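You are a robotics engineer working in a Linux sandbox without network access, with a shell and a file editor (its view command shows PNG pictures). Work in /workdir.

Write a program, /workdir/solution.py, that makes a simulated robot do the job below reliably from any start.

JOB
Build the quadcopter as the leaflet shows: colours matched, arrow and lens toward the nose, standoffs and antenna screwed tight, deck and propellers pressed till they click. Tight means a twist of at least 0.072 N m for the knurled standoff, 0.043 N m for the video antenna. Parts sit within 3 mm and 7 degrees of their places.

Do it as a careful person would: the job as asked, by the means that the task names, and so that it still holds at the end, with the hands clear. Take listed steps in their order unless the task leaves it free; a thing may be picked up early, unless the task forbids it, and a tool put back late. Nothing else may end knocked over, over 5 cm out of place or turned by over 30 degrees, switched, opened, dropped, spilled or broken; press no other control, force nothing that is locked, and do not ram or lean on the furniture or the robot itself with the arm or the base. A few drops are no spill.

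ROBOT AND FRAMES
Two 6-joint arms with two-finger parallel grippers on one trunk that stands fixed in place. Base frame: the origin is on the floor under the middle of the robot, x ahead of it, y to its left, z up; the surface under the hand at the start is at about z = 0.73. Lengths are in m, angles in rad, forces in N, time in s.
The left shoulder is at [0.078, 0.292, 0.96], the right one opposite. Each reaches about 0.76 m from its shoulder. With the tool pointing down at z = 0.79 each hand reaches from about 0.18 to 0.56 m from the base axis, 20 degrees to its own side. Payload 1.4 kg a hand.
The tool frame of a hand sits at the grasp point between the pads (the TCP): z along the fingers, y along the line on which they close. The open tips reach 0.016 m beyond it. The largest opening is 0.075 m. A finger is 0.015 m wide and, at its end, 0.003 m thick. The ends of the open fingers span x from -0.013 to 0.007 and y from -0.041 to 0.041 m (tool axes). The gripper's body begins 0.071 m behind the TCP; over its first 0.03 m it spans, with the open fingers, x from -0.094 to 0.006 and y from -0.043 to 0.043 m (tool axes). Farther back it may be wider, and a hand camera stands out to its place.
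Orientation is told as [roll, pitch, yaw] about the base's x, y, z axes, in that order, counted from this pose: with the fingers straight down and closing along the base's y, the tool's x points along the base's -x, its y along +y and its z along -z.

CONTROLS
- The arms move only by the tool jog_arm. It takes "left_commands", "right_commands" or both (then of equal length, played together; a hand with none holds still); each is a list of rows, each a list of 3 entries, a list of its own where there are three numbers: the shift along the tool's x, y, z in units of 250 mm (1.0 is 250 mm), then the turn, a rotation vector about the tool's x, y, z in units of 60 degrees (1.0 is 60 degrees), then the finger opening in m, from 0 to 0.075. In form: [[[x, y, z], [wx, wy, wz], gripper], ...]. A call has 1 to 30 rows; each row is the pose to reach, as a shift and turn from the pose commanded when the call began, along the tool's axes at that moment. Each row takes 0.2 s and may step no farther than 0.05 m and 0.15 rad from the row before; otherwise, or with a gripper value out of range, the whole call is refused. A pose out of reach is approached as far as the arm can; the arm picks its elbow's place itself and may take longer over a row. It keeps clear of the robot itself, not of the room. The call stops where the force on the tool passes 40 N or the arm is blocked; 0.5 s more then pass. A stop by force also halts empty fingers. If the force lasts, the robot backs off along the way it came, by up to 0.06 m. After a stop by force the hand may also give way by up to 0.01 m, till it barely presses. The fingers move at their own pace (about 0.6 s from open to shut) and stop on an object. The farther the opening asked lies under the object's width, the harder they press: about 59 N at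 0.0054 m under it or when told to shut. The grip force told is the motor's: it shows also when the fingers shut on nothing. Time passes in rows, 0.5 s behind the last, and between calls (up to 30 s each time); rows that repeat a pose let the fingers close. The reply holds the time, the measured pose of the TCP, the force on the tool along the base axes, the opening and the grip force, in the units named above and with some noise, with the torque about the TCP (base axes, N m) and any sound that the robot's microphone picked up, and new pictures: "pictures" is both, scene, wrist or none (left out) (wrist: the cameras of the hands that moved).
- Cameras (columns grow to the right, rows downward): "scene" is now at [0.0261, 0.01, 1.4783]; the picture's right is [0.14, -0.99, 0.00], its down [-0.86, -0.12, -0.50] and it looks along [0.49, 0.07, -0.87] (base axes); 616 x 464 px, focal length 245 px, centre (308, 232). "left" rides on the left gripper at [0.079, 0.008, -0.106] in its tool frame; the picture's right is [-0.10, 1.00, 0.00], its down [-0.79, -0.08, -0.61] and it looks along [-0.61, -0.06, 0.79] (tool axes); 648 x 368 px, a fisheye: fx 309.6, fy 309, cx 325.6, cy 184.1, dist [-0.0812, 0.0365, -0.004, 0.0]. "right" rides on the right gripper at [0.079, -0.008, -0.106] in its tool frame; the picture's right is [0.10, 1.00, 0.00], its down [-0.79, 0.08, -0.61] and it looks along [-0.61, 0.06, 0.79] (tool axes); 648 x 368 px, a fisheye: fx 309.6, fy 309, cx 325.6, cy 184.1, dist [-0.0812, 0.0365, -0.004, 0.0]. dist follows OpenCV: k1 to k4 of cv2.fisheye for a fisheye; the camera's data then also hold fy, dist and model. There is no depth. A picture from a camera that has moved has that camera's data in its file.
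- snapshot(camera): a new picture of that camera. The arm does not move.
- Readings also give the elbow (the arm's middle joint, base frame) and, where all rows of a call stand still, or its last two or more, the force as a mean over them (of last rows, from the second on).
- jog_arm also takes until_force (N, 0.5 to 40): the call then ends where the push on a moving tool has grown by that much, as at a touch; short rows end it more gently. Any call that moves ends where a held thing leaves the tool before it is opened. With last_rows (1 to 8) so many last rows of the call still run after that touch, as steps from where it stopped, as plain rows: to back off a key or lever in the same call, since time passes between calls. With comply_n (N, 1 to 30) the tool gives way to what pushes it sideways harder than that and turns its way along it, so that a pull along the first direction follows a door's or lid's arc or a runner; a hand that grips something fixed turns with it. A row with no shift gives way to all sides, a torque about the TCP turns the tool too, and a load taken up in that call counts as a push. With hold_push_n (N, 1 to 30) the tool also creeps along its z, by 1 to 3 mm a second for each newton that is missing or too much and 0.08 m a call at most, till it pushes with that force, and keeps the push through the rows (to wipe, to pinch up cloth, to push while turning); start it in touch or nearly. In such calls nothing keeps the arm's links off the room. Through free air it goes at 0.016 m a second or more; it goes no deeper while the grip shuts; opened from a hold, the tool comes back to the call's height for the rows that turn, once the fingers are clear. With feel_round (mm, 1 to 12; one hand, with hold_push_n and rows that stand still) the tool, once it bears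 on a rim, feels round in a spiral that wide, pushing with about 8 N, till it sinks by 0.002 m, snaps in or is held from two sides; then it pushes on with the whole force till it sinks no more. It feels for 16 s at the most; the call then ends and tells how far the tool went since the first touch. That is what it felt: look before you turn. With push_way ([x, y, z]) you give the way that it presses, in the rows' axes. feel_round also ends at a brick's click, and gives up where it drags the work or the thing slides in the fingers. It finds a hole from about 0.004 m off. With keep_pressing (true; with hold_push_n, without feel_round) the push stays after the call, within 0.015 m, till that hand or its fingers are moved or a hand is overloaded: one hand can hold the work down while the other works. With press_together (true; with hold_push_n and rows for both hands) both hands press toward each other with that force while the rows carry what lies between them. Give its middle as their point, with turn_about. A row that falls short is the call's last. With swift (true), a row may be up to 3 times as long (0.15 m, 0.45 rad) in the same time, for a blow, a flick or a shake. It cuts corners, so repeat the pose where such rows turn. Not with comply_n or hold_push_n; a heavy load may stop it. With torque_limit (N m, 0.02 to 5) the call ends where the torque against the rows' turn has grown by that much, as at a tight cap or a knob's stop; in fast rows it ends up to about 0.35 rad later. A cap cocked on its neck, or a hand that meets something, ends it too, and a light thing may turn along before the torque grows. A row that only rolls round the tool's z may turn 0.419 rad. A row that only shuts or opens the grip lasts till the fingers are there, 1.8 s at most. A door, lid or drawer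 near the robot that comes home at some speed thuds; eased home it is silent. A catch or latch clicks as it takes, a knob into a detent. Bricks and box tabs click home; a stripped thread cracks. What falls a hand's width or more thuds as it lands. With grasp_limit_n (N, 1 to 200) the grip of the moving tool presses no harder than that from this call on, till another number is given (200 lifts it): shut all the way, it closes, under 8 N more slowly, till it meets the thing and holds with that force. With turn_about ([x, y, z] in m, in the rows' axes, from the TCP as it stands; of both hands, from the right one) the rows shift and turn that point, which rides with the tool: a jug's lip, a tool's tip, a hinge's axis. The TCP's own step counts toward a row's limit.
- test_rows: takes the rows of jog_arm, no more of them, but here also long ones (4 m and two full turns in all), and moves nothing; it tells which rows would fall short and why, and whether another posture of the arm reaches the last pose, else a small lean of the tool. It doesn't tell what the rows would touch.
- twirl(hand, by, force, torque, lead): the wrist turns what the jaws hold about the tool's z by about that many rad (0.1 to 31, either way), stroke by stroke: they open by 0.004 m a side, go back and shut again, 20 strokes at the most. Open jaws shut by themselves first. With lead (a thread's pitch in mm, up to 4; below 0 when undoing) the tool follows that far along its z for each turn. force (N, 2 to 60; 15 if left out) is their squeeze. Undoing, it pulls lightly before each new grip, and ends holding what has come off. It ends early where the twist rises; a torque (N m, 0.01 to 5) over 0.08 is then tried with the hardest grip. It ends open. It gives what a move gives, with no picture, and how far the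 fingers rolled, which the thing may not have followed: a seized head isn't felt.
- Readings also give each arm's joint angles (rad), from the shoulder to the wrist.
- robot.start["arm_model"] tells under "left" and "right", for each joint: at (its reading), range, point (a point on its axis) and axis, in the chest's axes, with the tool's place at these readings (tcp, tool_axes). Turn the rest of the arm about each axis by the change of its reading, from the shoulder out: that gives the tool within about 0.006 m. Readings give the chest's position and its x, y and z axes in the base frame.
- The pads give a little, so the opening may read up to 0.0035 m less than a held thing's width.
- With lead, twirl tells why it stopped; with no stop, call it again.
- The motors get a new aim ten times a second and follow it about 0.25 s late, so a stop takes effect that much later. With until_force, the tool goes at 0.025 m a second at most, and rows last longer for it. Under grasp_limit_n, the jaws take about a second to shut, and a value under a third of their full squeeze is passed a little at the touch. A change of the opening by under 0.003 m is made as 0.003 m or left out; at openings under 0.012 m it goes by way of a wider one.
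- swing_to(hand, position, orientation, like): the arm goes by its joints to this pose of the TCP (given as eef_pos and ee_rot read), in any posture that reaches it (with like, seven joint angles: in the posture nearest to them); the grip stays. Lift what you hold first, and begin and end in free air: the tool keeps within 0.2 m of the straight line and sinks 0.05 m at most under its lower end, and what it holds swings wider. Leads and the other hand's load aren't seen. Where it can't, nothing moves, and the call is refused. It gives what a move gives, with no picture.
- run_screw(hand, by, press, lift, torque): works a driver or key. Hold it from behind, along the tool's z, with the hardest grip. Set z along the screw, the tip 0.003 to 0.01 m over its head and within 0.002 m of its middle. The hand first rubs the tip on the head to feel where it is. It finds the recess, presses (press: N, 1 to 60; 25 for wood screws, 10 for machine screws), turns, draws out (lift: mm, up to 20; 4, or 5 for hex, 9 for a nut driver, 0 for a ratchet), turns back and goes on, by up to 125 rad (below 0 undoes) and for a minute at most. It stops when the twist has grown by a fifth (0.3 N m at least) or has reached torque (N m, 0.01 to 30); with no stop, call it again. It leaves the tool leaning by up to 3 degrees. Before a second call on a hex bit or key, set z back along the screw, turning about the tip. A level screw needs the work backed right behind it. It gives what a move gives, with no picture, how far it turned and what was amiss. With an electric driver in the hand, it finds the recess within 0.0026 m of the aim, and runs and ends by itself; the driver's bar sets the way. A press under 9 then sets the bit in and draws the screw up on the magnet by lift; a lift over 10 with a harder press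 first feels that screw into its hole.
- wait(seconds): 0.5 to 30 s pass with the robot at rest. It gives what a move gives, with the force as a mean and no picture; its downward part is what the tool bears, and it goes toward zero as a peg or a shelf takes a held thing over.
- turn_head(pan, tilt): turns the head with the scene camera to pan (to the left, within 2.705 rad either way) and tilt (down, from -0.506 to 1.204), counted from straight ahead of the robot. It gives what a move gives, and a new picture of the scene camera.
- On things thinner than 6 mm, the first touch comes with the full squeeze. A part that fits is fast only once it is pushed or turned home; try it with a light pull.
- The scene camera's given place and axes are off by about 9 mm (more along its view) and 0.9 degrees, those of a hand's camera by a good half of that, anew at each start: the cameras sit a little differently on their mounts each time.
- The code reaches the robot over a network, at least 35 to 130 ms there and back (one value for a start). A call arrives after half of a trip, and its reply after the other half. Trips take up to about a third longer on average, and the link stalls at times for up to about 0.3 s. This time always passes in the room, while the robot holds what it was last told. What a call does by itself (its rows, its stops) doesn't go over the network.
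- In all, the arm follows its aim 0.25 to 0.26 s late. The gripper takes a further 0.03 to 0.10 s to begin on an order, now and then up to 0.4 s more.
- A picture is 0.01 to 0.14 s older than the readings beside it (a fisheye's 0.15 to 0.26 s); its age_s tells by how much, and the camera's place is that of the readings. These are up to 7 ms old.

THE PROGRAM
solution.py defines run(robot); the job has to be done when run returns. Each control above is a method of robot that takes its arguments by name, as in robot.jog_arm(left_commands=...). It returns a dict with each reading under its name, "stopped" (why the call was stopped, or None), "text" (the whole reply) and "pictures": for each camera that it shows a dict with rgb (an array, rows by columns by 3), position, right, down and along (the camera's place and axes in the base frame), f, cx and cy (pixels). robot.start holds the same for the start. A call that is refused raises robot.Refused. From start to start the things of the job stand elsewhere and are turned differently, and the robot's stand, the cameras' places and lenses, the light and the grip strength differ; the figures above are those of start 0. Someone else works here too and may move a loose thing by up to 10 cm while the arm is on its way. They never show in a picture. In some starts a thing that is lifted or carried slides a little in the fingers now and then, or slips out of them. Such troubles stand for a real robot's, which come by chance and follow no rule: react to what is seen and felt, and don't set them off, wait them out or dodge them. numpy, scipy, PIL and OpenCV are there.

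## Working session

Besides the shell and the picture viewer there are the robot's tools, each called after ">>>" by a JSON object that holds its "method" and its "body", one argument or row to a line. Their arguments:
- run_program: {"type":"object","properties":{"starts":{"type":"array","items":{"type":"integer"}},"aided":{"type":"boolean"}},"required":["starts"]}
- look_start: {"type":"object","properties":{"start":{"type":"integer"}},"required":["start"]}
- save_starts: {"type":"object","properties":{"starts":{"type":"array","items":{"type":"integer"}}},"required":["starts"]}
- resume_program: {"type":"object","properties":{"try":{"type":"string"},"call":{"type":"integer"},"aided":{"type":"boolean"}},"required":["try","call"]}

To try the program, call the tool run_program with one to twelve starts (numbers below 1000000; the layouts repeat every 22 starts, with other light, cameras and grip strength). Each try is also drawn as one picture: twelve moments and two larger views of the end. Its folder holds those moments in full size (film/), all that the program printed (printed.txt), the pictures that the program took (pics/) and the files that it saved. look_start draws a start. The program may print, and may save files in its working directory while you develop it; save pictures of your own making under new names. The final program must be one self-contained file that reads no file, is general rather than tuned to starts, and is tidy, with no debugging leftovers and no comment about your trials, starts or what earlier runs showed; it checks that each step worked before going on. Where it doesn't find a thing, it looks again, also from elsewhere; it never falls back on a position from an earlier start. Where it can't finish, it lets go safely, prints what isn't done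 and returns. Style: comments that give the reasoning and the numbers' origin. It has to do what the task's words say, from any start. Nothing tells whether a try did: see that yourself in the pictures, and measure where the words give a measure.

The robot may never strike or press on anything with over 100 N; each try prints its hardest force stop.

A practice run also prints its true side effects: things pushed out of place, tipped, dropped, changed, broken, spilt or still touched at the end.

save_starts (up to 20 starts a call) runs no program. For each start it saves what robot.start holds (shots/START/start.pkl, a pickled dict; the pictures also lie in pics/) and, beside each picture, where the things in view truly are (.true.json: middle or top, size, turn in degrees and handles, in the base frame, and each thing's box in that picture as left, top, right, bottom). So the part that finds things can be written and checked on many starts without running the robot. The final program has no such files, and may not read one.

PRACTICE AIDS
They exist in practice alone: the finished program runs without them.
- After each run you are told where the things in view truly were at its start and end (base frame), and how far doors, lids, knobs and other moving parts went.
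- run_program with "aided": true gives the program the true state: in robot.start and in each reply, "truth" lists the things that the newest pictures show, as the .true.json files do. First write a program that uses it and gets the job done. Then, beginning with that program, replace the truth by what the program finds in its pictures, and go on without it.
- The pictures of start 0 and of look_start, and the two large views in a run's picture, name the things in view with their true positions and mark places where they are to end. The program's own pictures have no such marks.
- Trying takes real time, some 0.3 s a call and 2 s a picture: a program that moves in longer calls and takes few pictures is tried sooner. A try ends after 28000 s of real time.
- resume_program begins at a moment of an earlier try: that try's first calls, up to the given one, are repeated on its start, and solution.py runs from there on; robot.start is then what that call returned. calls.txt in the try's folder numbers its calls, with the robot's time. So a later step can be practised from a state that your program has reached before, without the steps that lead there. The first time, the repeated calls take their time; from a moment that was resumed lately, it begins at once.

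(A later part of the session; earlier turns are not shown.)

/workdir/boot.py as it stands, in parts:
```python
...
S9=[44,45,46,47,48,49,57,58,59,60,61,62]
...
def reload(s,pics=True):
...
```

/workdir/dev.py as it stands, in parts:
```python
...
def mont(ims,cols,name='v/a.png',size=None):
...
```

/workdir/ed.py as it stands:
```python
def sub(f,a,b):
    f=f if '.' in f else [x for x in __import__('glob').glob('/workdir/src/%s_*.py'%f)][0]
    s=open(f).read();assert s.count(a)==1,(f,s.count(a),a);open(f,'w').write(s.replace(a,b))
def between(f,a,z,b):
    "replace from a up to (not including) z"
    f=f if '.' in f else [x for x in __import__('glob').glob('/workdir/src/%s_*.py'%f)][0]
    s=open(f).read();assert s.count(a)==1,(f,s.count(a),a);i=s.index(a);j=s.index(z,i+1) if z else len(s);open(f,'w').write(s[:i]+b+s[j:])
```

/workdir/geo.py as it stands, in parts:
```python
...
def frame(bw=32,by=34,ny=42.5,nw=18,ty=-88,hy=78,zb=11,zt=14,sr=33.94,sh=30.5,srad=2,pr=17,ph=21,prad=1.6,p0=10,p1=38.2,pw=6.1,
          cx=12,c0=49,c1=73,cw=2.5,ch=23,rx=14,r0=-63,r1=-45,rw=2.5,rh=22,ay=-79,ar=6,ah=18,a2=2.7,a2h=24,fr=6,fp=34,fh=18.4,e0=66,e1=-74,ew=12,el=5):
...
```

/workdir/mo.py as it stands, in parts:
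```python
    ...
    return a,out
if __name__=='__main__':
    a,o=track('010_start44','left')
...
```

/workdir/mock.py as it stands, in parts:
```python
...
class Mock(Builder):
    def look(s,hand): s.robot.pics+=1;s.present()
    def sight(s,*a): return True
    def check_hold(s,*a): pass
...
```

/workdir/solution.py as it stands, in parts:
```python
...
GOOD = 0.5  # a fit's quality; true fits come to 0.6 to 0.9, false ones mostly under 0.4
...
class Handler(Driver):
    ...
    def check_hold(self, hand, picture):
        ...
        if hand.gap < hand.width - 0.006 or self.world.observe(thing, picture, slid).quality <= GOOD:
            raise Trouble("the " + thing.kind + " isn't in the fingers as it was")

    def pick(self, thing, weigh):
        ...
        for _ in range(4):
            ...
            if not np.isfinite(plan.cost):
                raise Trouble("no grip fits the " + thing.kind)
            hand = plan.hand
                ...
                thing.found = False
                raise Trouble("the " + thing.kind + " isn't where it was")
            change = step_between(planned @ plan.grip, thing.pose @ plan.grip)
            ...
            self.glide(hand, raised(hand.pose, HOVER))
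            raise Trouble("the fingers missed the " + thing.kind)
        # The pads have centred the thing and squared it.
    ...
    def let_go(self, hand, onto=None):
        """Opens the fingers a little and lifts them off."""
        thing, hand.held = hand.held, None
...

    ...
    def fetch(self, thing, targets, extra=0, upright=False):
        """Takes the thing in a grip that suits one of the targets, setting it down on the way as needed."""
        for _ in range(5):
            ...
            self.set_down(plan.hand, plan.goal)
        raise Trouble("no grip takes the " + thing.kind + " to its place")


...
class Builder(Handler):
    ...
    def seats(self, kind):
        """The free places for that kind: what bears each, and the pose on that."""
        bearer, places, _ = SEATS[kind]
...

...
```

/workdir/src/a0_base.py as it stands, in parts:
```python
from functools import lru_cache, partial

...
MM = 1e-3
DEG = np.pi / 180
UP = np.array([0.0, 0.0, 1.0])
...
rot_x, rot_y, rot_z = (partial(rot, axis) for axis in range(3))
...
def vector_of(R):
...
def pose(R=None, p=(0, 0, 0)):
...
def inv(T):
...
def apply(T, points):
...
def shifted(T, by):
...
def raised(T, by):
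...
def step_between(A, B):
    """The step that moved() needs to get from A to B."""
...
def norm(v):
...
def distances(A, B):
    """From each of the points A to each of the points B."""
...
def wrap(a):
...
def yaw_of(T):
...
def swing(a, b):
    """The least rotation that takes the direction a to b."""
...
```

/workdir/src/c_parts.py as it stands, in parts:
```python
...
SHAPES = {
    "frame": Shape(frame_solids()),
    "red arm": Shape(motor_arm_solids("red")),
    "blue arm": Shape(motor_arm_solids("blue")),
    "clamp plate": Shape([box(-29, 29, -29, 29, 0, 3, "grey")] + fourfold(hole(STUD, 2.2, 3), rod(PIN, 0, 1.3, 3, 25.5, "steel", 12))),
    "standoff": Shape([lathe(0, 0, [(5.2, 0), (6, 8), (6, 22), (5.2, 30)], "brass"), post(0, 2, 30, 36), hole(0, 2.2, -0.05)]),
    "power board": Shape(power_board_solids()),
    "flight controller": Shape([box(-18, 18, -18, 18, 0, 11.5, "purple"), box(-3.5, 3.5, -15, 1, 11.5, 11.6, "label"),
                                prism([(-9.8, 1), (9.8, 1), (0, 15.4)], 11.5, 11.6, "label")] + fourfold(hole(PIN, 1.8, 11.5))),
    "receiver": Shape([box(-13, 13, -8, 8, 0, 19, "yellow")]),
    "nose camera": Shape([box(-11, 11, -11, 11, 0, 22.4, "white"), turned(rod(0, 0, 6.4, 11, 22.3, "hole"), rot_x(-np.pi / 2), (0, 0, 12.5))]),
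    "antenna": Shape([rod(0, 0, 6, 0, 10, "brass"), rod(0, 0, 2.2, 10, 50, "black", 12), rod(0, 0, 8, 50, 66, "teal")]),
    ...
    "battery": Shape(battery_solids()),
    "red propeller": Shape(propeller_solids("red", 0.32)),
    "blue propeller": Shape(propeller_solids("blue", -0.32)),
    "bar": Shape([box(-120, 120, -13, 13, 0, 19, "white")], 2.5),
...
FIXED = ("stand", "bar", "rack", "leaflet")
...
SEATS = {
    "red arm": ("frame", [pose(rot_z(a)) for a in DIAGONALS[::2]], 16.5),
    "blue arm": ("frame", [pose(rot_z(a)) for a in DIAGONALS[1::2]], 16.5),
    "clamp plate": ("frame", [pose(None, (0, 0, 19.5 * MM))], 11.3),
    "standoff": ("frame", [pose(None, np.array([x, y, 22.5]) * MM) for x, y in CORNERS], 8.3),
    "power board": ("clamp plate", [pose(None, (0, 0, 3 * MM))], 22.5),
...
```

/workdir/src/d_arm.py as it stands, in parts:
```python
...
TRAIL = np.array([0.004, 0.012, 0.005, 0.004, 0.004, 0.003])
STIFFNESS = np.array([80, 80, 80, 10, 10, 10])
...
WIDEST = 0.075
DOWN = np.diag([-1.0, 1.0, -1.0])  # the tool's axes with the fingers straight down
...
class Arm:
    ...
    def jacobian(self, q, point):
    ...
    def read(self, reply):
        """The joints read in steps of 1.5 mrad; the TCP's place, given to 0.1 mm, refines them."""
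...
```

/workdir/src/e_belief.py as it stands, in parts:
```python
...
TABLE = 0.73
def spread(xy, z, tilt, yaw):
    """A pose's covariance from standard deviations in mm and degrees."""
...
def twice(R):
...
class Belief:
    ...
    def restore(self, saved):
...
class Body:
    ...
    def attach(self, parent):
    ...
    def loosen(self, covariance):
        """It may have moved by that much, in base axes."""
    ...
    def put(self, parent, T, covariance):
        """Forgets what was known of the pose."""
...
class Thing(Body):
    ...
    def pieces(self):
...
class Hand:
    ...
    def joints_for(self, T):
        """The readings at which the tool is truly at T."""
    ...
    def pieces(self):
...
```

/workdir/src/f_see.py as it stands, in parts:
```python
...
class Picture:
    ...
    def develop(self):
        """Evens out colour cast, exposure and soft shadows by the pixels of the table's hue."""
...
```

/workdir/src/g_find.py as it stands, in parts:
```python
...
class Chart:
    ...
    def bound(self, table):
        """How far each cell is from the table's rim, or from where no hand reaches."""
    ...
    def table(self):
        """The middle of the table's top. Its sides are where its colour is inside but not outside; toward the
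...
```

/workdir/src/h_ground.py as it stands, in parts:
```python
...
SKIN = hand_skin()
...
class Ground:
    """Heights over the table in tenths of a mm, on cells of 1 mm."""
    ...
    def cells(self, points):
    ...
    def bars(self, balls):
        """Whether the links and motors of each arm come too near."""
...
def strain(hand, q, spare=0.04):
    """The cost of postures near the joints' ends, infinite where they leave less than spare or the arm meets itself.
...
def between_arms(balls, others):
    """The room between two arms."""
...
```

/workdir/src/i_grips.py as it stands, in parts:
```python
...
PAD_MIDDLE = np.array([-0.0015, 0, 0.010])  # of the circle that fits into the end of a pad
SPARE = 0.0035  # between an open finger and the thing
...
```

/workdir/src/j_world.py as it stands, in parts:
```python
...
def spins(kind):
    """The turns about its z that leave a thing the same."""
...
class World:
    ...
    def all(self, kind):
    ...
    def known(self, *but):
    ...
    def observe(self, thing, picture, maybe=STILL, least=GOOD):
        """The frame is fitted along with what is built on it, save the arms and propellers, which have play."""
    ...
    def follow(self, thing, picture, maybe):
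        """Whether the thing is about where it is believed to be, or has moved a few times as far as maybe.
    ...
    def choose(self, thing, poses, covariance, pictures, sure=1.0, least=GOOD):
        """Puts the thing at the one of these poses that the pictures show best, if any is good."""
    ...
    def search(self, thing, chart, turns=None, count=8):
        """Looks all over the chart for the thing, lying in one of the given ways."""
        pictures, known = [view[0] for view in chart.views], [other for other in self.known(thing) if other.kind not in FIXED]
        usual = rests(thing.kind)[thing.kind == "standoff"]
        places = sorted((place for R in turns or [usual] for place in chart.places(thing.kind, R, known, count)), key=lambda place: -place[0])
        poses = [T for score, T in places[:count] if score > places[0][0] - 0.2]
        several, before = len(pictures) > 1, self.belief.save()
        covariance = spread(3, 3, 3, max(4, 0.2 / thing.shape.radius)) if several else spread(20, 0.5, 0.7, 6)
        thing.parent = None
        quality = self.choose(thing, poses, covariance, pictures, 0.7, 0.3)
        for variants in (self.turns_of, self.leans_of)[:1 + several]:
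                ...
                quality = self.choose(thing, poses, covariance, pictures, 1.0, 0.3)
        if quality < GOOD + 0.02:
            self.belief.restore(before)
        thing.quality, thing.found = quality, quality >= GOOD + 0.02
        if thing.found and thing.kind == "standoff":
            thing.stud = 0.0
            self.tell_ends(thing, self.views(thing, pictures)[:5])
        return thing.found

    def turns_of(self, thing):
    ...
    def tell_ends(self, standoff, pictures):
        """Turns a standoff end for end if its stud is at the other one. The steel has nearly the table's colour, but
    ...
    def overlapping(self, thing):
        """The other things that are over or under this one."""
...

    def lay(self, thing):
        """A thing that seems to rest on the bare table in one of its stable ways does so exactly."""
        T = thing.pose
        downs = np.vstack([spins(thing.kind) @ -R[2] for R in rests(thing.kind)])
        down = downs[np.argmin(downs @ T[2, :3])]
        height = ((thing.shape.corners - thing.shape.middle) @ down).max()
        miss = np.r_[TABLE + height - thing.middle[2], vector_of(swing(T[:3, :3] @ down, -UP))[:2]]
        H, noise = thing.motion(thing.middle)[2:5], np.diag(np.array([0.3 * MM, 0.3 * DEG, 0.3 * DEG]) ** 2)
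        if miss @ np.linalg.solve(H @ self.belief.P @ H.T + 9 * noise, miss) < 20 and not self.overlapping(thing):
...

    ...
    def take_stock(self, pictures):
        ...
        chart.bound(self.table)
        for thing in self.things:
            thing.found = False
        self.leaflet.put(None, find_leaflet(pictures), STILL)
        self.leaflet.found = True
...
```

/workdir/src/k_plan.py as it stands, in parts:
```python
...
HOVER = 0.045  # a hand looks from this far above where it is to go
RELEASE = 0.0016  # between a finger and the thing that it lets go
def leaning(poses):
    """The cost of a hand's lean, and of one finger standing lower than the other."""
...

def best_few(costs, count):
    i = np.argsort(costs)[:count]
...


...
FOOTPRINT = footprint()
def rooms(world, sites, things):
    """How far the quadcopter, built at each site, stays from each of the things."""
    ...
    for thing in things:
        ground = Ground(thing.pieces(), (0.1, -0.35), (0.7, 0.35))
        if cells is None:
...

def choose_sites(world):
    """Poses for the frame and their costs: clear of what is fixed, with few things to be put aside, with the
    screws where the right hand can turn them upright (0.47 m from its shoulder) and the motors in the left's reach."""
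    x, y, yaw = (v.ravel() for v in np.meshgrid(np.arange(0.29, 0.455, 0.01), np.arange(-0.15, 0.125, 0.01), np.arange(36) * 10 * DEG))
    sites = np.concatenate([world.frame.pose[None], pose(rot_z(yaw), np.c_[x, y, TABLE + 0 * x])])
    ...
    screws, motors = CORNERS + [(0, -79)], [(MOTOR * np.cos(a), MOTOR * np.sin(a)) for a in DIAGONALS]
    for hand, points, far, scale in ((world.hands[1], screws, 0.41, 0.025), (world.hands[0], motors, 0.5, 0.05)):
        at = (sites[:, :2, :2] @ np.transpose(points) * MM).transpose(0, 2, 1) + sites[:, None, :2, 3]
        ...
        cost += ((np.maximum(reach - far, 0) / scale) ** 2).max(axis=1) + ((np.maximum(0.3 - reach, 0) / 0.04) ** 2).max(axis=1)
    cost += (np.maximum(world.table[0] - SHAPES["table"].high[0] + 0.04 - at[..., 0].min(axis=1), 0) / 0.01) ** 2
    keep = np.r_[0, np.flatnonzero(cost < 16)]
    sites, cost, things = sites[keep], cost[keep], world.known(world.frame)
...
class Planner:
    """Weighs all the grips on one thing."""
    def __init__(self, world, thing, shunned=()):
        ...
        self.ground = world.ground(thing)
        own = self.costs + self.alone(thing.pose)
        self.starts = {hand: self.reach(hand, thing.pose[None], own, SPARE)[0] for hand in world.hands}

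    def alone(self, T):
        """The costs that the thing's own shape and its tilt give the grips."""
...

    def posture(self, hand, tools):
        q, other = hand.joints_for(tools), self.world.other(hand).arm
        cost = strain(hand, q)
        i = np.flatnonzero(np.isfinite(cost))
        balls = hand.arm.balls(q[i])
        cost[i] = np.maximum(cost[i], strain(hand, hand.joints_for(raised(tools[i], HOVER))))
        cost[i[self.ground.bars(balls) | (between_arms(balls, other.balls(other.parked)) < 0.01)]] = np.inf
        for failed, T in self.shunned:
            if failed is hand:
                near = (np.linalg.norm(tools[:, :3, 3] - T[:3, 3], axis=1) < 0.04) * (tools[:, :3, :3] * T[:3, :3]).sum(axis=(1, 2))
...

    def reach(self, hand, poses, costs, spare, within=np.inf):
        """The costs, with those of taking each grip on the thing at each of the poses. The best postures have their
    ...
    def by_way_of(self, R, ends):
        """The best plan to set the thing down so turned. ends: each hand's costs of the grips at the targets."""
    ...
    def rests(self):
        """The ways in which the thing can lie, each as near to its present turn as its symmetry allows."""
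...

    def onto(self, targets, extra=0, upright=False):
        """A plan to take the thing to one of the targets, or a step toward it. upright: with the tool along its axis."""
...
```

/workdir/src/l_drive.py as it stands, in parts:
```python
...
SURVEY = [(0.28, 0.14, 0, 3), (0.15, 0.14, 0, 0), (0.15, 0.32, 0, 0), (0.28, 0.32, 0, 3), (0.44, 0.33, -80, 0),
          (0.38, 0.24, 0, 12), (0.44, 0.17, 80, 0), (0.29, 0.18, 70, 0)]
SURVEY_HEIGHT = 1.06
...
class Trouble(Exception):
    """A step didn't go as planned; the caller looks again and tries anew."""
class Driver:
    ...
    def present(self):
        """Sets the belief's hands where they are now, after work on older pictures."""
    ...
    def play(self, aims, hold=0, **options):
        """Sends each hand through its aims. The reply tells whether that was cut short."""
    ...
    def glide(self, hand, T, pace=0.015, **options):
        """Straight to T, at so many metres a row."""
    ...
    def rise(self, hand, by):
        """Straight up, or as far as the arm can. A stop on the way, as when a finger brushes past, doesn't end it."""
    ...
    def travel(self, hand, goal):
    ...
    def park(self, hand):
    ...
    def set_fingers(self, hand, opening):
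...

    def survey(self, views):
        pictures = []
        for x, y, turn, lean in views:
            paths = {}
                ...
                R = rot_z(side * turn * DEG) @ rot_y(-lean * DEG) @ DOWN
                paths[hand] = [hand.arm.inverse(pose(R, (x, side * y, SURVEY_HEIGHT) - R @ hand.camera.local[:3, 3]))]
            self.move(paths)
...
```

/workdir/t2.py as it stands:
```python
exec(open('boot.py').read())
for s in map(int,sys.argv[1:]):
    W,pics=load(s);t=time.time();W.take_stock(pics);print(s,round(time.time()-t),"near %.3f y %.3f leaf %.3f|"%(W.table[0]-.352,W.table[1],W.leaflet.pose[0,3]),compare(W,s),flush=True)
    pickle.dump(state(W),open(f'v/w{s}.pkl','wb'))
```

View /workdir/v/a.png

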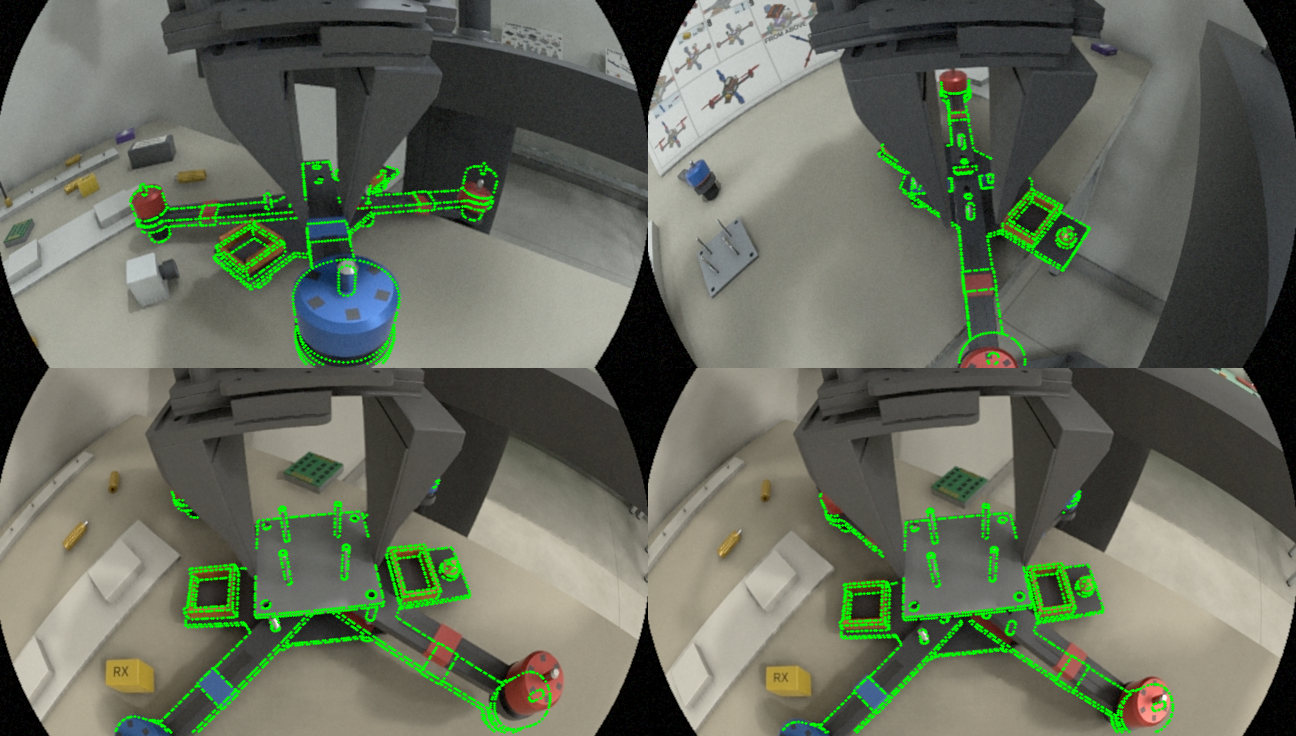

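```bash
cd /workdir && ls runs/003_start0/pics runs/002_start1/* runs/004_start7/pics| head -60; cat runs/003_start0/calls.txt | head -30
```

```text
runs/002_start1/pics:
000_left.json
000_left.png
000_right.json
000_right.png
000_scene.json
000_scene.png

runs/003_start0/pics:
000_left.json
000_left.png
000_right.json
000_right.png
000_scene.json
000_scene.png
002_scene.json
002_scene.png
004_right.json
004_right.png
006_right.json
006_right.png
008_right.json
008_right.png
011_right.json
011_right.png
013_right.json
013_right.png
015_right.json
015_right.png
018_right.json
018_right.png

runs/004_start7/pics:
000_left.json
000_left.png
000_right.json
000_right.png
000_scene.json
000_scene.png
003_scene.json
003_scene.png
008_left.json
008_left.png
013_left.json
013_left.png
017_left.json
017_left.png
022_left.json
022_left.png
027_left.json
027_left.png
032_left.json
032_left.png
036_left.json
036_left.png
041_left.json
041_left.png
046_left.json
046_left.png
051_left.json
1 1.4 s jog_arm
2 2.6 s turn_head
3 4.8 s jog_arm
4 4.9 s snapshot
5 5.6 s jog_arm
6 5.7 s snapshot
7 7.3 s jog_arm
8 7.3 s snapshot
9 8.7 s jog_arm
10 8.8 s snapshot
11 10.3 s jog_arm
12 10.4 s snapshot
13 12.4 s jog_arm
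14 12.4 s snapshot
15 13.8 s jog_arm
16 13.8 s snapshot
17 16.4 s jog_arm
```

```bash
cd /workdir && ./py - <<'EOF'
import cv2,numpy as np
ims=[cv2.imread('runs/003_start0/pics/%s_right.png'%n)[::-1,::-1] for n in ('011','013','015','018')]
ims=[(255*(i/255.)**.8).astype(np.uint8) for i in ims]
cv2.imwrite('v/a.png',np.vstack([np.hstack(ims[:2]),np.hstack(ims[2:])]))
EOF
```

```text
(no output)
```

View /workdir/v/a.png

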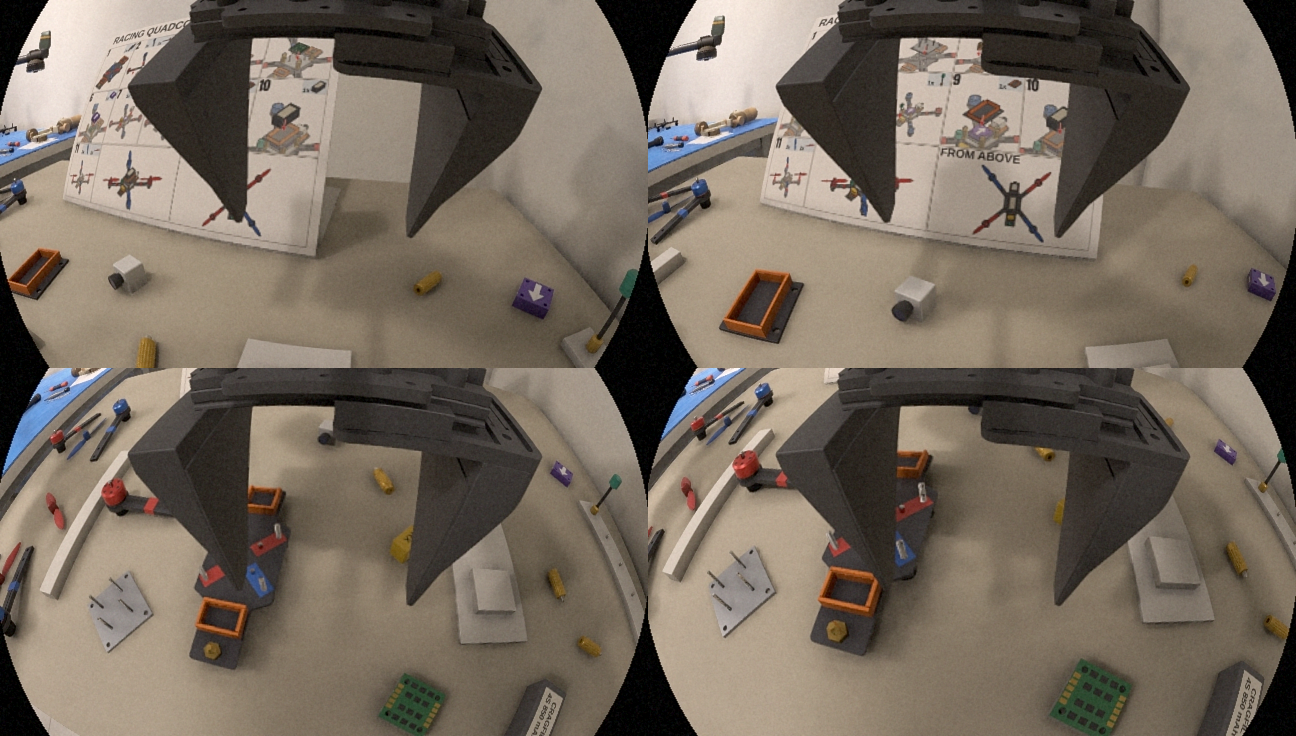

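```bash
cd /workdir && cat > src/m_handle.py <<'EOF'


# ---------------------------------------------------------------------------
# Picking things up and setting them down.
# ---------------------------------------------------------------------------

NUDGED = spread(4, 0, 0, 3)  # how far a touch may push a thing on the table
SLID = np.diag(np.array([2.5 * MM, 0.2 * MM, 2.5 * MM, 0.5 * DEG, 5 * DEG, 0.5 * DEG]) ** 2)  # in the fingers


class Handler(Driver):
    def __init__(self, robot):
        super().__init__(robot)
        self.shunned = []  # grips that have failed: the thing, the hand and the tool's pose

    def planner(self, thing):
        return Planner(self.world, thing, [(hand, T) for other, hand, T in self.shunned if other is thing])

    def sight(self, thing, picture):
        """Makes sure that the thing lies about where it is believed to."""
        if not self.world.follow(thing, picture, NUDGED):
            thing.found = False
            raise Trouble("the " + thing.kind + " isn't where it was")
        if thing.kind == "standoff":
            self.world.tell_ends(thing, [picture])

    def grips_it(self, hand):
        return hand.width - 0.006 < hand.gap < hand.width + 0.003

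    def check_hold(self, hand, picture):
        """Makes sure that the thing is still in the fingers, and finds out whether it has slid or swung."""
        thing, R = hand.held, twice(hand.pose[:3, :3])
        if not self.grips_it(hand):
            raise Trouble("the " + thing.kind + " has slipped out")
        if not self.world.follow(thing, picture, R @ SLID @ R.T):
            pad = hand.pose @ pose(None, PAD_MIDDLE)
            poses = [pad @ pose(rot_y(a * DEG)) @ inv(pad) @ thing.pose for a in (-20, 20, -40, 40, -65, 65)]
            if not self.world.choose(thing, poses, 4 * R @ SLID @ R.T, [picture]):
                raise Trouble("the " + thing.kind + " isn't in the fingers as it was")

    def approach(self, thing, weigh):
        """Hovers over the thing as weigh(planner) plans to grip it, and returns that plan."""
        for _ in range(4):
            plan, planned = weigh(self.planner(thing)), thing.pose
            if not np.isfinite(plan.cost):
                raise Trouble("no grip fits the " + thing.kind)
            hand = plan.hand
            self.park(self.world.other(hand))
            hand.arm.opening = min(plan.width + 2 * SPARE, WIDEST)
            self.travel(hand, raised(thing.pose @ plan.grip, HOVER))
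            self.sight(thing, self.look(hand))
            change = step_between(planned @ plan.grip, thing.pose @ plan.grip)
            if norm(change[:3]) < 0.005 and norm(change[3:]) < 8 * DEG:
                return plan
        raise Trouble("the " + thing.kind + " looks different each time")

    def pick(self, thing, weigh):
        plan = self.approach(thing, weigh)
        hand, T = plan.hand, thing.pose @ plan.grip
        # What is too flat to be held above the table is held with the fingertips on it.
        flat = apply(T, SKIN[:, :3])[:, 2].min() < TABLE + 0.0013
        self.shunned.append((thing, hand, T))
        self.glide(hand, raised(T, 0.008))
        self.glide(hand, raised(T, -0.0015 * flat), 0.005, free=False)
        if hand.pose[2, 3] > T[2, 3] + 0.004:
            raise Trouble("a finger met something at the " + thing.kind)
        hand.width = plan.width
        self.set_fingers(hand, 0)
        if not self.grips_it(hand):
            self.set_fingers(hand, plan.width + 2 * SPARE)
            raise Trouble("the fingers missed the " + thing.kind)
        self.shunned.pop()
        # The pads have centred the thing and squared it.
        thing.attach(hand)
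        contact = apply(plan.grip, PAD_MIDDLE)
        R = swing(thing.local[:3, :3] @ plan.grip[:3, 1], np.array([0, 1.0, 0])) @ thing.local[:3, :3]
        thing.local = pose(R, apply(thing.local, contact) * (1, 0, 1) - R @ contact)
        thing.loosen(spread(0.8, 0.3, 1, 1.5))
        hand.held = thing
        self.rise(hand, HOVER)
        if not self.grips_it(hand):
            raise Trouble("the " + thing.kind + " has slipped out")
        return plan

    def let_go(self, hand, onto=None):
        """Opens the fingers a little and lifts them off."""
        thing, hand.held = hand.held, None
        thing.attach(onto)
        self.set_fingers(hand, hand.width + 2 * RELEASE + 0.002)
        self.rise(hand, HOVER)

    def set_down(self, hand, goal):
        thing = hand.held
        self.travel(hand, raised(goal, HOVER) @ inv(thing.local))
        self.check_hold(hand, self.look(hand))
        self.glide(hand, raised(goal, 0.006) @ inv(thing.local))
        self.glide(hand, raised(goal, -0.0015) @ inv(thing.local), 0.004, free=False)
        self.let_go(hand)
        thing.loosen(spread(1, 1.5, 2, 2))
        self.world.lay(thing)
        self.sight(thing, self.look(hand))

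    def put_aside(self, thing):
        plan = self.pick(thing, Planner.aside)
        self.set_down(plan.hand, plan.goal)

    def uncover(self, thing):
        for other in self.world.overlapping(thing):
            if other.kind not in FIXED and not other.built and other is not self.world.frame and self.world.bottom(other) > self.world.bottom(thing):
                self.put_aside(other)

    def fetch(self, thing, targets, extra=0, upright=False):
        """Takes the thing in a grip that suits one of the targets, setting it down on the way as needed."""
        self.uncover(thing)
        for _ in range(5):
            plan = self.pick(thing, lambda planner: planner.onto(targets(), extra, upright))
            if plan.number is not None:
                return plan
            self.set_down(plan.hand, plan.goal)
        raise Trouble("no grip takes the " + thing.kind + " to its place")

    def recover(self):
        """After trouble: ends with both hands empty and above all things."""
        for hand in self.hands:
            thing = hand.held
            if thing and not self.grips_it(hand):
                hand.held, thing.found = None, False
                thing.attach(None)
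            if hand.pose[2, 3] < TABLE + 0.1:
                self.rise(hand, HOVER)
            if hand.held:
                self.lay_down(hand)

    def lay_down(self, hand):
        """Sets down what the hand holds at a free spot, however it hangs."""
        thing = hand.held
        try:
            plan = self.planner(thing).from_hand(hand)
            if np.isfinite(plan.cost):
                self.set_down(hand, plan.goal)
        except Trouble:
            if hand.held:
                self.glide(hand, raised(hand.pose, TABLE - apply(thing.pose, thing.shape.corners)[:, 2].min()), 0.005, free=False, until_force=4)
        if hand.held:
            self.let_go(hand)
            thing.found = False

    def look_around(self, at):
        """Pictures of a place on the table, taken from 0.18 m over it in three different postures."""
        at, world = np.r_[at[:2], TABLE], self.world
        yaws = np.repeat(np.arange(24) * 15 * DEG, 5)
        turns = rot_z(yaws) @ rot_y(np.tile([0, 15, -15, -30, -45], 24) * DEG) @ DOWN
        tools, ground = pose(turns, at - 0.18 * turns[:, :, 2]), world.ground()
        cramp = ground.cramp(tools, 0.04) + leaning(tools)
        costs = {hand: cramp + posture(world, ground, hand, tools) for hand in self.hands}
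        hand, pictures = min(costs, key=lambda hand: np.sort(costs[hand])[20]), []
        self.park(world.other(hand))
        hand.arm.opening, cost = 0.04, costs[hand]
        while len(pictures) < 3 and np.isfinite(cost.min()):
            self.travel(hand, tools[cost.argmin()])
            pictures.append(self.look(hand))
            cost = cost + 8 * np.maximum(1 - np.abs(wrap(yaws - yaws[cost.argmin()])) / (80 * DEG), 0)
        return pictures

    def look_everywhere(self, shift=0.0):
        for hand in self.hands:
            self.park(hand)
            hand.arm.opening = WIDEST
        pictures = [picture.develop() for picture in self.survey(shift)]
        self.world.review(pictures, Chart(pictures))
        self.present()

    def look_at(self, at):
        pictures = self.look_around(at)
        self.world.review(pictures, Chart(pictures, at[:2] - 0.22, at[:2] + 0.22))
        self.present()

    def find(self, thing):
        """Looks for a missing thing: where it last was, under things that don't lie flat, and all over the table."""
        world = self.world
        if not thing.found and thing.quality:
            self.look_at(thing.middle)
        for other in world.known(world.frame):
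            if not thing.found and not thing.quality and world.propped(other):
                at = other.middle
                self.put_aside(other)
                self.look_at(at)
        for shift in (0.03, -0.03):
            if not thing.found:
                self.look_everywhere(shift)
        if not thing.found:
            raise Trouble("the " + thing.kind + " is nowhere to be seen")
EOF
cat > src/n_build.py <<'EOF'


# ---------------------------------------------------------------------------
# Building, in the leaflet's order.
# ---------------------------------------------------------------------------

STEPS = (["red arm"] * 2 + ["blue arm"] * 2 + ["clamp plate"] + ["standoff"] * 4
         + ["power board", "flight controller", "receiver", "nose camera", "antenna", "deck", "battery"]
         + ["red propeller"] * 2 + ["blue propeller"] * 2)
SCREWED = ("standoff", "antenna")
PRESSED = ("deck", "red propeller", "blue propeller")
# Where a hole may truly be, around where it is seen. The arm lands 0.7 mm off its aim, by chance.
SPOTS = np.stack(np.meshgrid(*[np.arange(-4, 4.1, 0.25) * MM] * 2), axis=-1).reshape(-1, 2)
LANDING = np.exp(-(distances(SPOTS, SPOTS) / 0.0013) ** 2)


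class Builder(Handler):
    def set_up(self):
        self.world.take_stock(self.survey())
        self.present()

    def make_room(self):
        world = self.world
        loose = [thing for thing in world.known(world.frame) if thing.kind not in FIXED and not thing.built]
        for thing, room in zip(loose, list(rooms(world, world.site[None], loose))):
            if room[0] < 0.011:
                self.uncover(thing)
                self.put_aside(thing)

    def place_frame(self):
        world = self.world
        self.find(world.frame)
        sites, costs = choose_sites(world)
        plan = self.planner(world.frame).onto(sites[1:], costs[1:])
        world.site = sites[0] if costs[0] <= costs.min() + 1 else sites[1 + (np.argmin(costs[1:]) if plan.number is None else plan.number)]
        self.make_room()
        if norm(step_between(world.frame.pose, world.site)) > 0.01:
            self.set_down(self.fetch(world.frame, lambda: world.site[None]).hand, world.site)
        world.site = world.frame.pose

    def seats(self, kind):
        """The free places for that kind: what bears each, and the pose on that."""
        bearer, places, _ = SEATS[kind]
        taken = [thing.middle for thing in self.world.all(kind) if thing.built]
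        return [(body, place @ pose(R)) for body in self.world.all(bearer) for place in places for R in spins(kind)
                if all(norm(apply(body.pose @ place, SHAPES[kind].middle) - at) > 0.02 for at in taken)]

    def inspect(self, hand, bearer):
        """Looks at the frame, at what is to bear the thing, and at the thing in the hand."""
        picture = self.look(hand)
        if hand.held:
            self.check_hold(hand, picture)
        self.sight(self.world.frame, picture)
        if bearer is not self.world.frame:
            self.world.observe(bearer, picture, spread(0.3, 0, 0, 1.5))
        return picture

    def thread(self, hand, bearer, place, entered):
        """Gets the held thing onto its pins or into its socket: lowers it lightly, and if it doesn't sink
        by that much, lifts it and tries where the hole is likeliest to be after all the tries so far."""
        thing, lead = hand.held, SEATS[hand.held.kind][2] * MM

        def over(height, aside=(0, 0)):
            return shifted(bearer.pose @ place, (*aside, height)) @ inv(thing.local)

        self.travel(hand, over(lead + 0.022))
        self.inspect(hand, bearer)
        off = np.linalg.norm(SPOTS, axis=1)
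        odds = np.exp(-(off / 0.001) ** 2) + 0.05 * np.exp(-(off / 0.0028) ** 2)
        for hop in range(self.HOPS):
            aim = SPOTS[np.argmax(LANDING @ odds)]
            self.glide(hand, over(lead + 0.0035, aim), 0.008)
            if hop % 3 == 2:
                self.inspect(hand, bearer)
            self.glide(hand, over(lead - 0.005, aim), 0.003, free=False)
            landed = thing.pose[:3, 3] - (bearer.pose @ place)[:3, 3]
            self.landed(hop, aim, landed, lead)
            if landed[2] < lead - entered:
                return True
            odds = odds * (1 - 0.85 * np.exp(-(distances(SPOTS, landed[None, :2])[:, 0] / 0.0009) ** 2))
        return False

    HOPS = 12

    def landed(self, *a):
        pass

    def lower(self, hand, seat):
        """Down to the seat, till the thing rests with a light push. Tells how far above the seat it ends."""
        thing = hand.held
        T = shifted(seat, (thing.pose[:3, 3] - seat[:3, 3]) * (0.5, 0.5, 0))
        self.glide(hand, raised(T, -0.004) @ inv(thing.local), 0.004, free=False)
        return thing.pose[2, 3] - seat[2, 3]

    def lean_on(self, hand, force, q=None):
        """Pushes straight down with that force. Each joint is aimed past its place by its share of the
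        push over its stiffness, so the soft wrist doesn't tip the thing or push it sideways."""
        q = hand.q if q is None else q
        bend = hand.arm.jacobian(q, hand.held.middle)[:3].T @ (-force * UP) / STIFFNESS
        aims = np.linspace(hand.arm.aim, q + bend + TRAIL * np.tanh(bend / 0.01), 5)[1:]
        return self.play({hand: aims}, 1)

    def install(self, kind):
        world = self.world
        self.find(world.frame)
        thing = min((thing for thing in world.all(kind) if not thing.built), key=lambda thing: (not thing.found, norm(thing.middle - world.frame.middle)))
        self.find(thing)
        seats = self.seats(kind)
        plan = self.fetch(thing, lambda: np.array([body.pose @ place for body, place in seats]), 0, kind in SCREWED)
        self.finish(plan.hand, thing, *seats[plan.number])

    def finish(self, hand, thing, bearer, place):
        for _ in range(3):
            if not self.thread(hand, bearer, place, 0.0025):
                raise Trouble("the " + thing.kind + " doesn't go on")
            if self.lower(hand, bearer.pose @ place) < 0.0035:
                break
            self.rise(hand, 0.02)
        self.let_go(hand, bearer)
        self.approve(hand, thing, bearer, place)

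    def approve(self, hand, thing, bearer, place):
        """Looks whether the thing sits in its place. If not, it counts as loose, to be picked up again."""
        thing.loosen(spread(1, 1.5, 1.5, 1.5))
        picture = self.inspect(hand, bearer)
        self.sight(thing, picture)
        middle = pose(None, thing.shape.middle)
        miss = step_between(thing.pose @ middle, bearer.pose @ place @ middle)
        if thing.kind in SCREWED:
            miss[5] = 0
        if norm(miss[:3]) > 0.003 or norm(miss[3:]) > 6 * DEG:
            raise Trouble("the " + thing.kind + " doesn't sit right")
        thing.put(bearer, bearer.pose @ place, spread(0.3, 0.2, 0.3, 1.5))
        self.world.observe(thing, picture)
        thing.built = True
EOF
./py - <<'EOF'
from ed import *
sub('l','''    def survey(self, views):
        pictures = []
        for x, y, turn, lean in views:''','''    def survey(self, shift=0.0):
        """Pictures of the whole table from both hands; shift: so much farther ahead and lower than usual."""
        pictures = []
        for x, y, turn, lean in SURVEY:''')
sub('l','(x, side * y, SURVEY_HEIGHT)','(x + shift, side * y, SURVEY_HEIGHT - abs(shift))')
between('k','    def posture(self','    def reach','''    def posture(self, hand, tools):
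        cost = posture(self.world, self.ground, hand, tools)
        for failed, T in self.shunned:
            if failed is hand:
                near = (np.linalg.norm(tools[:, :3, 3] - T[:3, 3], axis=1) < 0.04) * (tools[:, :3, :3] * T[:3, :3]).sum(axis=(1, 2))
                cost += 2 * np.exp((near - 3) / 0.15)
        return cost

''')
sub('k','''def best_few(''','''def posture(world, ground, hand, tools):
    """The cost of the arm's posture at each tool pose and above it, with the other arm parked."""
    q, other = hand.joints_for(tools), world.other(hand).arm
    cost = strain(hand, q)
    i = np.flatnonzero(np.isfinite(cost))
    balls = hand.arm.balls(q[i])
    cost[i] = np.maximum(cost[i], strain(hand, hand.joints_for(raised(tools[i], HOVER))))
    cost[i[ground.bars(balls) | (between_arms(balls, other.balls(other.parked)) < 0.01)]] = np.inf
    return cost


def best_few(''')
sub('k','''        own = self.costs + self.alone(thing.pose)
        self.starts = {hand: self.reach(hand, thing.pose[None], own, SPARE)[0] for hand in world.hands}
''','''
    @cached_property
    def starts(self):
        """Each hand's costs of the grips on the thing where it lies."""
        own = self.costs + self.alone(self.thing.pose)
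        return {hand: self.reach(hand, self.thing.pose[None], own, SPARE)[0] for hand in self.world.hands}
''')
sub('a0','import lru_cache, partial','import cached_property, lru_cache, partial')
sub('k','''    def onto(self''','''    def from_hand(self, hand):
        """A plan to set down what the hand already holds, in any way that it can lie."""
        self.grips, self.widths, self.costs = inv(self.thing.local)[None], np.array([hand.width]), np.zeros(1)
        self.starts = {hand: self.costs}
        return min((self.by_way_of(R, {}) for R in self.rests()), key=lambda plan: plan.cost)

    def onto(self''')
sub('k','''            other = 0''','') if 0 else None
sub('j','''    def lay(self, thing):
        """A thing that seems to rest on the bare table in one of its stable ways does so exactly."""
        T = thing.pose
        downs = np.vstack([spins(thing.kind) @ -R[2] for R in rests(thing.kind)])
        down = downs[np.argmin(downs @ T[2, :3])]
        height = ((thing.shape.corners - thing.shape.middle) @ down).max()
        miss = np.r_[TABLE + height - thing.middle[2], vector_of(swing(T[:3, :3] @ down, -UP))[:2]]
''','''    def bottom(self, thing):
        """The height of the thing's underside beneath its middle."""
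        return TABLE - self.unrest(thing)[0]

    def unrest(self, thing):
        """How far the thing would have to rise and tip to rest on the bare table."""
        T = thing.pose
        downs = np.vstack([spins(thing.kind) @ -R[2] for R in rests(thing.kind)])
        down = downs[np.argmin(downs @ T[2, :3])]
        height = ((thing.shape.corners - thing.shape.middle) @ down).max()
        return np.r_[TABLE + height - thing.middle[2], vector_of(swing(T[:3, :3] @ down, -UP))[:2]]

    def propped(self, thing):
        """Whether a loose thing seems to lie on something that isn't known."""
        return thing.kind not in FIXED and not thing.built and self.bottom(thing) > TABLE + 0.003 and not self.overlapping(thing)

    def lay(self, thing):
        """A thing that seems to rest on the bare table in one of its stable ways does so exactly."""
        miss = self.unrest(thing)
''')
open('src/j_world.py','a').write('''
    def review(self, pictures, chart):
        """Checks the loose things that the pictures show, and looks for all that are missing."""
        chart.bound(self.table)
        doubted = []
        for thing in self.known():
            views = self.views(thing, pictures)[:3] if thing.kind not in FIXED and not thing.built else []
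            if len(views) > 1 and not sum(self.follow(thing, picture, NUDGED) for picture in views):
                thing.found = False
                doubted.append(thing)
        for thing in self.things:
            if not thing.found and thing.kind not in FIXED:
                if self.search(thing, chart) or thing.quality and self.search(thing, chart, rests(thing.kind)):
                    self.lay(thing)
                # What isn't seen anywhere else may just be hidden.
                thing.found |= thing in doubted
''')
sub('j','''        if quality < GOOD + 0.02:
            self.belief.restore(before)
        thing.quality, thing.found = quality, quality >= GOOD + 0.02
        if thing.found and thing.kind == "standoff":
            thing.stud = 0.0
            self.tell_ends(thing, self.views(thing, pictures)[:5])
        return thing.found
''','''        if quality < GOOD + 0.02:
            self.belief.restore(before)
            return False
        thing.quality, thing.found, thing.stud = quality, True, 0.0
        if thing.kind == "standoff":
            self.tell_ends(thing, self.views(thing, pictures)[:5])
        return True
''')
sub('j','''        thing.parent = None
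        quality = self.choose(thing, poses, covariance, pictures, 0.7, 0.3)''','''        quality = self.choose(thing, poses, covariance, pictures, 0.7, 0.3)''')
sub('j','''        several, before = len''','''        thing.attach(None)
        several, before = len''')
sub('j','''        for thing in self.things:
            thing.found = False
        self.leaflet''','''        for thing in self.things:
            thing.found, thing.quality = False, 0.0
        self.leaflet''')
sub('k','''    cost += (np.maximum(world.table[0] - SHAPES["table"].high[0] + 0.04 - at[..., 0].min(axis=1), 0) / 0.01) ** 2
''','''    cost += (np.maximum(world.table[0] - SHAPES["table"].high[0] + 0.03 - at[..., 0].min(axis=1), 0) / 0.005) ** 2
''')
sub('k','np.arange(0.29, 0.455, 0.01)','np.arange(0.29, 0.475, 0.01)')
EOF
sed -i 's/    def sight(s,\*a): return True/    def sight(s,*a): return True\n    def find(s,*a): pass\n    def approve(s,hand,thing,bearer,place): thing.put(bearer,bearer.pose@place,STILL);thing.built=True/' mock.py
(./py t2.py 44 45 46 47 48 49 > v/o1.txt; ./py mock.py 44 48 >> v/o1.txt 2>&1 ) & (./py t2.py 57 58 59 60 61 62 > v/o2.txt; ./py mock.py 57 58 >> v/o2.txt 2>&1); wait; cat v/o1.txt v/o2.txt
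```

```text
44 21 near 0.236 y 0.078 leaf 0.703| 
45 19 near 0.158 y -0.021 leaf 0.596| decd 0.60, stas 0.56
46 25 near 0.155 y -0.027 leaf 0.547| reda 0.61, decd 0.64, flight controller MISSING, powb 0.59
47 23 near 0.239 y 0.021 leaf 0.720| stas 0.62, stas 0.58
48 18 near 0.287 y 0.069 leaf 0.733| 
49 21 near 0.188 y -0.027 leaf 0.627| 
44 cpu 90 robot 803 402 85 frame:l0/5> r7/5> l0/2 site [0.37 0.01] -80 | arm:l0/3 | arm:l37/13> l15/3 | arm:l0/3 | arm:l30/4 | plate:l0/3 | stand:r15/20> l37/11> l0/2 | stand:r0/20> r37/12> l0/2 | stand:r15/21> r37/12> r0/2 | stand:r38/22> l37/11> r0/2 | board:l15/4 | contr:r23/9> l7/3 | recei:r15/2 | camer:l37/9> l8/2 | anten:r18/9> l0/3 | deck:l15/2 | batte:r0/2 | prope:l7/3 | prope:l22/4 | prope:l7/3 | prope:l38/7
48 cpu 49 robot 568 293 60 frame:l8/6> r0/7> site [0.46 0.09] 84 | arm:l25/7 | arm:l15/3 | arm:l15/3 | arm:l38/6 | plate:l15/6 | stand:r45/15> l0/2 | stand:r0/19> r37/11> l0/2 | stand:l88/inf TROUBLE no grip fits the standoff | stand:l88/inf TROUBLE no grip fits the standoff | board:l8/5 | contr:r30/4 | recei:l15/2 | camer:r15/2 | anten:r27/31> r8/30> r8/30> r8/30> r8/30> TROUBLE no grip takes the antenna to its place | deck:r23/3 | batte:l0/inf TROUBLE no grip fits the battery | prope:l7/3 | prope:l22/4 | prope:l7/3 | prope:l0/inf TROUBLE no grip fits the blue propeller
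57 22 near 0.233 y 0.069 leaf 0.684| 
58 17 near 0.248 y 0.030 leaf 0.680| stas 0.64
59 20 near 0.236 y -0.075 leaf 0.703| power board MISSING, recr 0.90 OFF 3/9, clap 0.65
60 22 near 0.185 y 0.030 leaf 0.646| decd 0.66, flic 0.63, clap 0.62
61 22 near 0.191 y 0.078 leaf 0.660| barb 0.62
62 17 near 0.242 y -0.021 leaf 0.675| 
57 cpu 81 robot 785 396 82 frame:l0/5> l0/5> r2/6> l0/5> l0/2 site [0.35 0.01] -90 | arm:r30/4 | arm:l7/3 | arm:l15/3 | arm:l0/3 | plate:r0/3 | stand:r0/20> r37/11> l0/2 | stand:r0/19> r37/11> r0/2 | stand:r0/19> r37/11> r0/2 | stand:r23/20> r37/11> l0/2 | board:l15/4 | contr:l8/3 | recei:l15/2 | camer:l0/2 | anten:r13/8> r0/2 | deck:l30/3 | batte:r30/3 | prope:l7/3 | prope:l22/4 | prope:l45/6 | prope:l15/4
58 cpu 61 robot 792 386 79 frame:r0/5> r0/6> r0/5> l15/3 site [ 0.38 -0.04] -80 | arm:r8/3 | arm:l33/9 | arm:l22/4 | arm:l8/3 | plate:r0/3 | stand:l0/19> l37/11> r0/2 | stand:r15/21> r37/11> r0/2 | stand:r45/13> l0/2 | stand:r30/53> r45/16> l0/3 | board:r8/4 | contr:r30/10> l7/3 | recei:r15/2 | camer:r8/2 | anten:r18/8> r0/3 | deck:r29/3 | batte:r0/2 | prope:l30/5 | prope:l30/5 | prope:l23/5 | prope:l8/3
```

```bash
cd /workdir && cat > sites.py <<'EOF'
exec(open('boot.py').read())
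def plan_view(W,site=None,text='',sc=.4):
    g=W.ground();top=g.top.astype(float)/10;im=np.where(top>0,90+np.minimum(top,60)*2.5,35).astype(np.uint8);im=cv2.cvtColor(im,cv2.COLOR_GRAY2BGR)
    for t in W.known():
        if t.kind in FIXED:
            m=Ground(t.pieces(),g.low,g.low+np.array(g.top.shape)*MM).top>0;im[m]=(200,120,60)
    im[:g.cells(W.table-.352)[0]]=0
    if site is not None:
        for p in apply(site,FOOTPRINT): i,j=g.cells(p);cv2.circle(im,(int(j),int(i)),5,(0,255,0),-1)
        i,j=g.cells(apply(site,(0,-.079,0)));cv2.circle(im,(int(j),int(i)),9,(0,0,255),-1)
    for h in W.hands:
        c=(h.arm.base[:2]-g.low)*1000;cv2.circle(im,(int(c[1]),int(c[0])),470,(0,200,255),2)
    i0=int((.12-g.low[0])*1000);im=np.pad(im,((200,0),(0,0),(0,0)))[i0+200:i0+850,100:-100]
    im=np.ascontiguousarray(cv2.resize(im,None,fx=sc,fy=sc,interpolation=cv2.INTER_AREA)[::-1,::-1]);cv2.putText(im,text,(3,14),0,.45,(0,255,255),1);return im
if __name__=='__main__':
    ims=[]
    for s in S9:
        W,_=reload(s,False);S,c=choose_sites(W);k=c.argmin();ims.append(plan_view(W,S[k],'%d %s %.0f c%.1f stay %.1f'%(s,S[k][:2,3],yaw_of(S[k])/DEG,c[k],c[0])))
    mont(ims,3)
EOF
./py - <<'EOF'
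from ed import *
between('k','    for hand, points, far, scale','    keep = ','''    for points, far, scale in ((screws, 0.42, 0.025), (motors, 0.5, 0.05)):
        at = (sites[:, :2, :2] @ np.transpose(points) * MM).transpose(0, 2, 1) + sites[:, None, :2, 3]
        reach = distances(at, np.array([hand.arm.base[:2] for hand in world.hands]))
        awkward = (np.maximum(reach - far, 0) / scale) ** 2 + (np.maximum(0.3 - reach, 0) / 0.04) ** 2
        cost += (awkward + ((1, 0) if points is screws else (0, 1))).min(axis=2).max(axis=1)
    cost += (np.maximum(world.table[0] - SHAPES["table"].high[0] + 0.03 - at[..., 0].min(axis=1), 0) / 0.005) ** 2
''')
sub('k','np.arange(0.29, 0.475, 0.01), np.arange(-0.15, 0.125, 0.01)','np.arange(0.29, 0.495, 0.01), np.arange(-0.3, 0.305, 0.01)')
sub('k','(0.1, -0.35), (0.7, 0.35)','(0.1, -0.5), (0.7, 0.5)')
sub('k','''with the
    screws where the right hand can turn them upright (0.47 m from its shoulder) and the motors in the left's reach."""''','''with the
    screws where a hand can turn them upright (0.47 m from its shoulder) and the motors in reach and over the table.
    The things to be screwed lie on the right and the propellers on the left."""''')
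EOF
time ./py sites.py
```

```text
real	0m20.892s
user	0m19.172s
sys	0m1.744s
```

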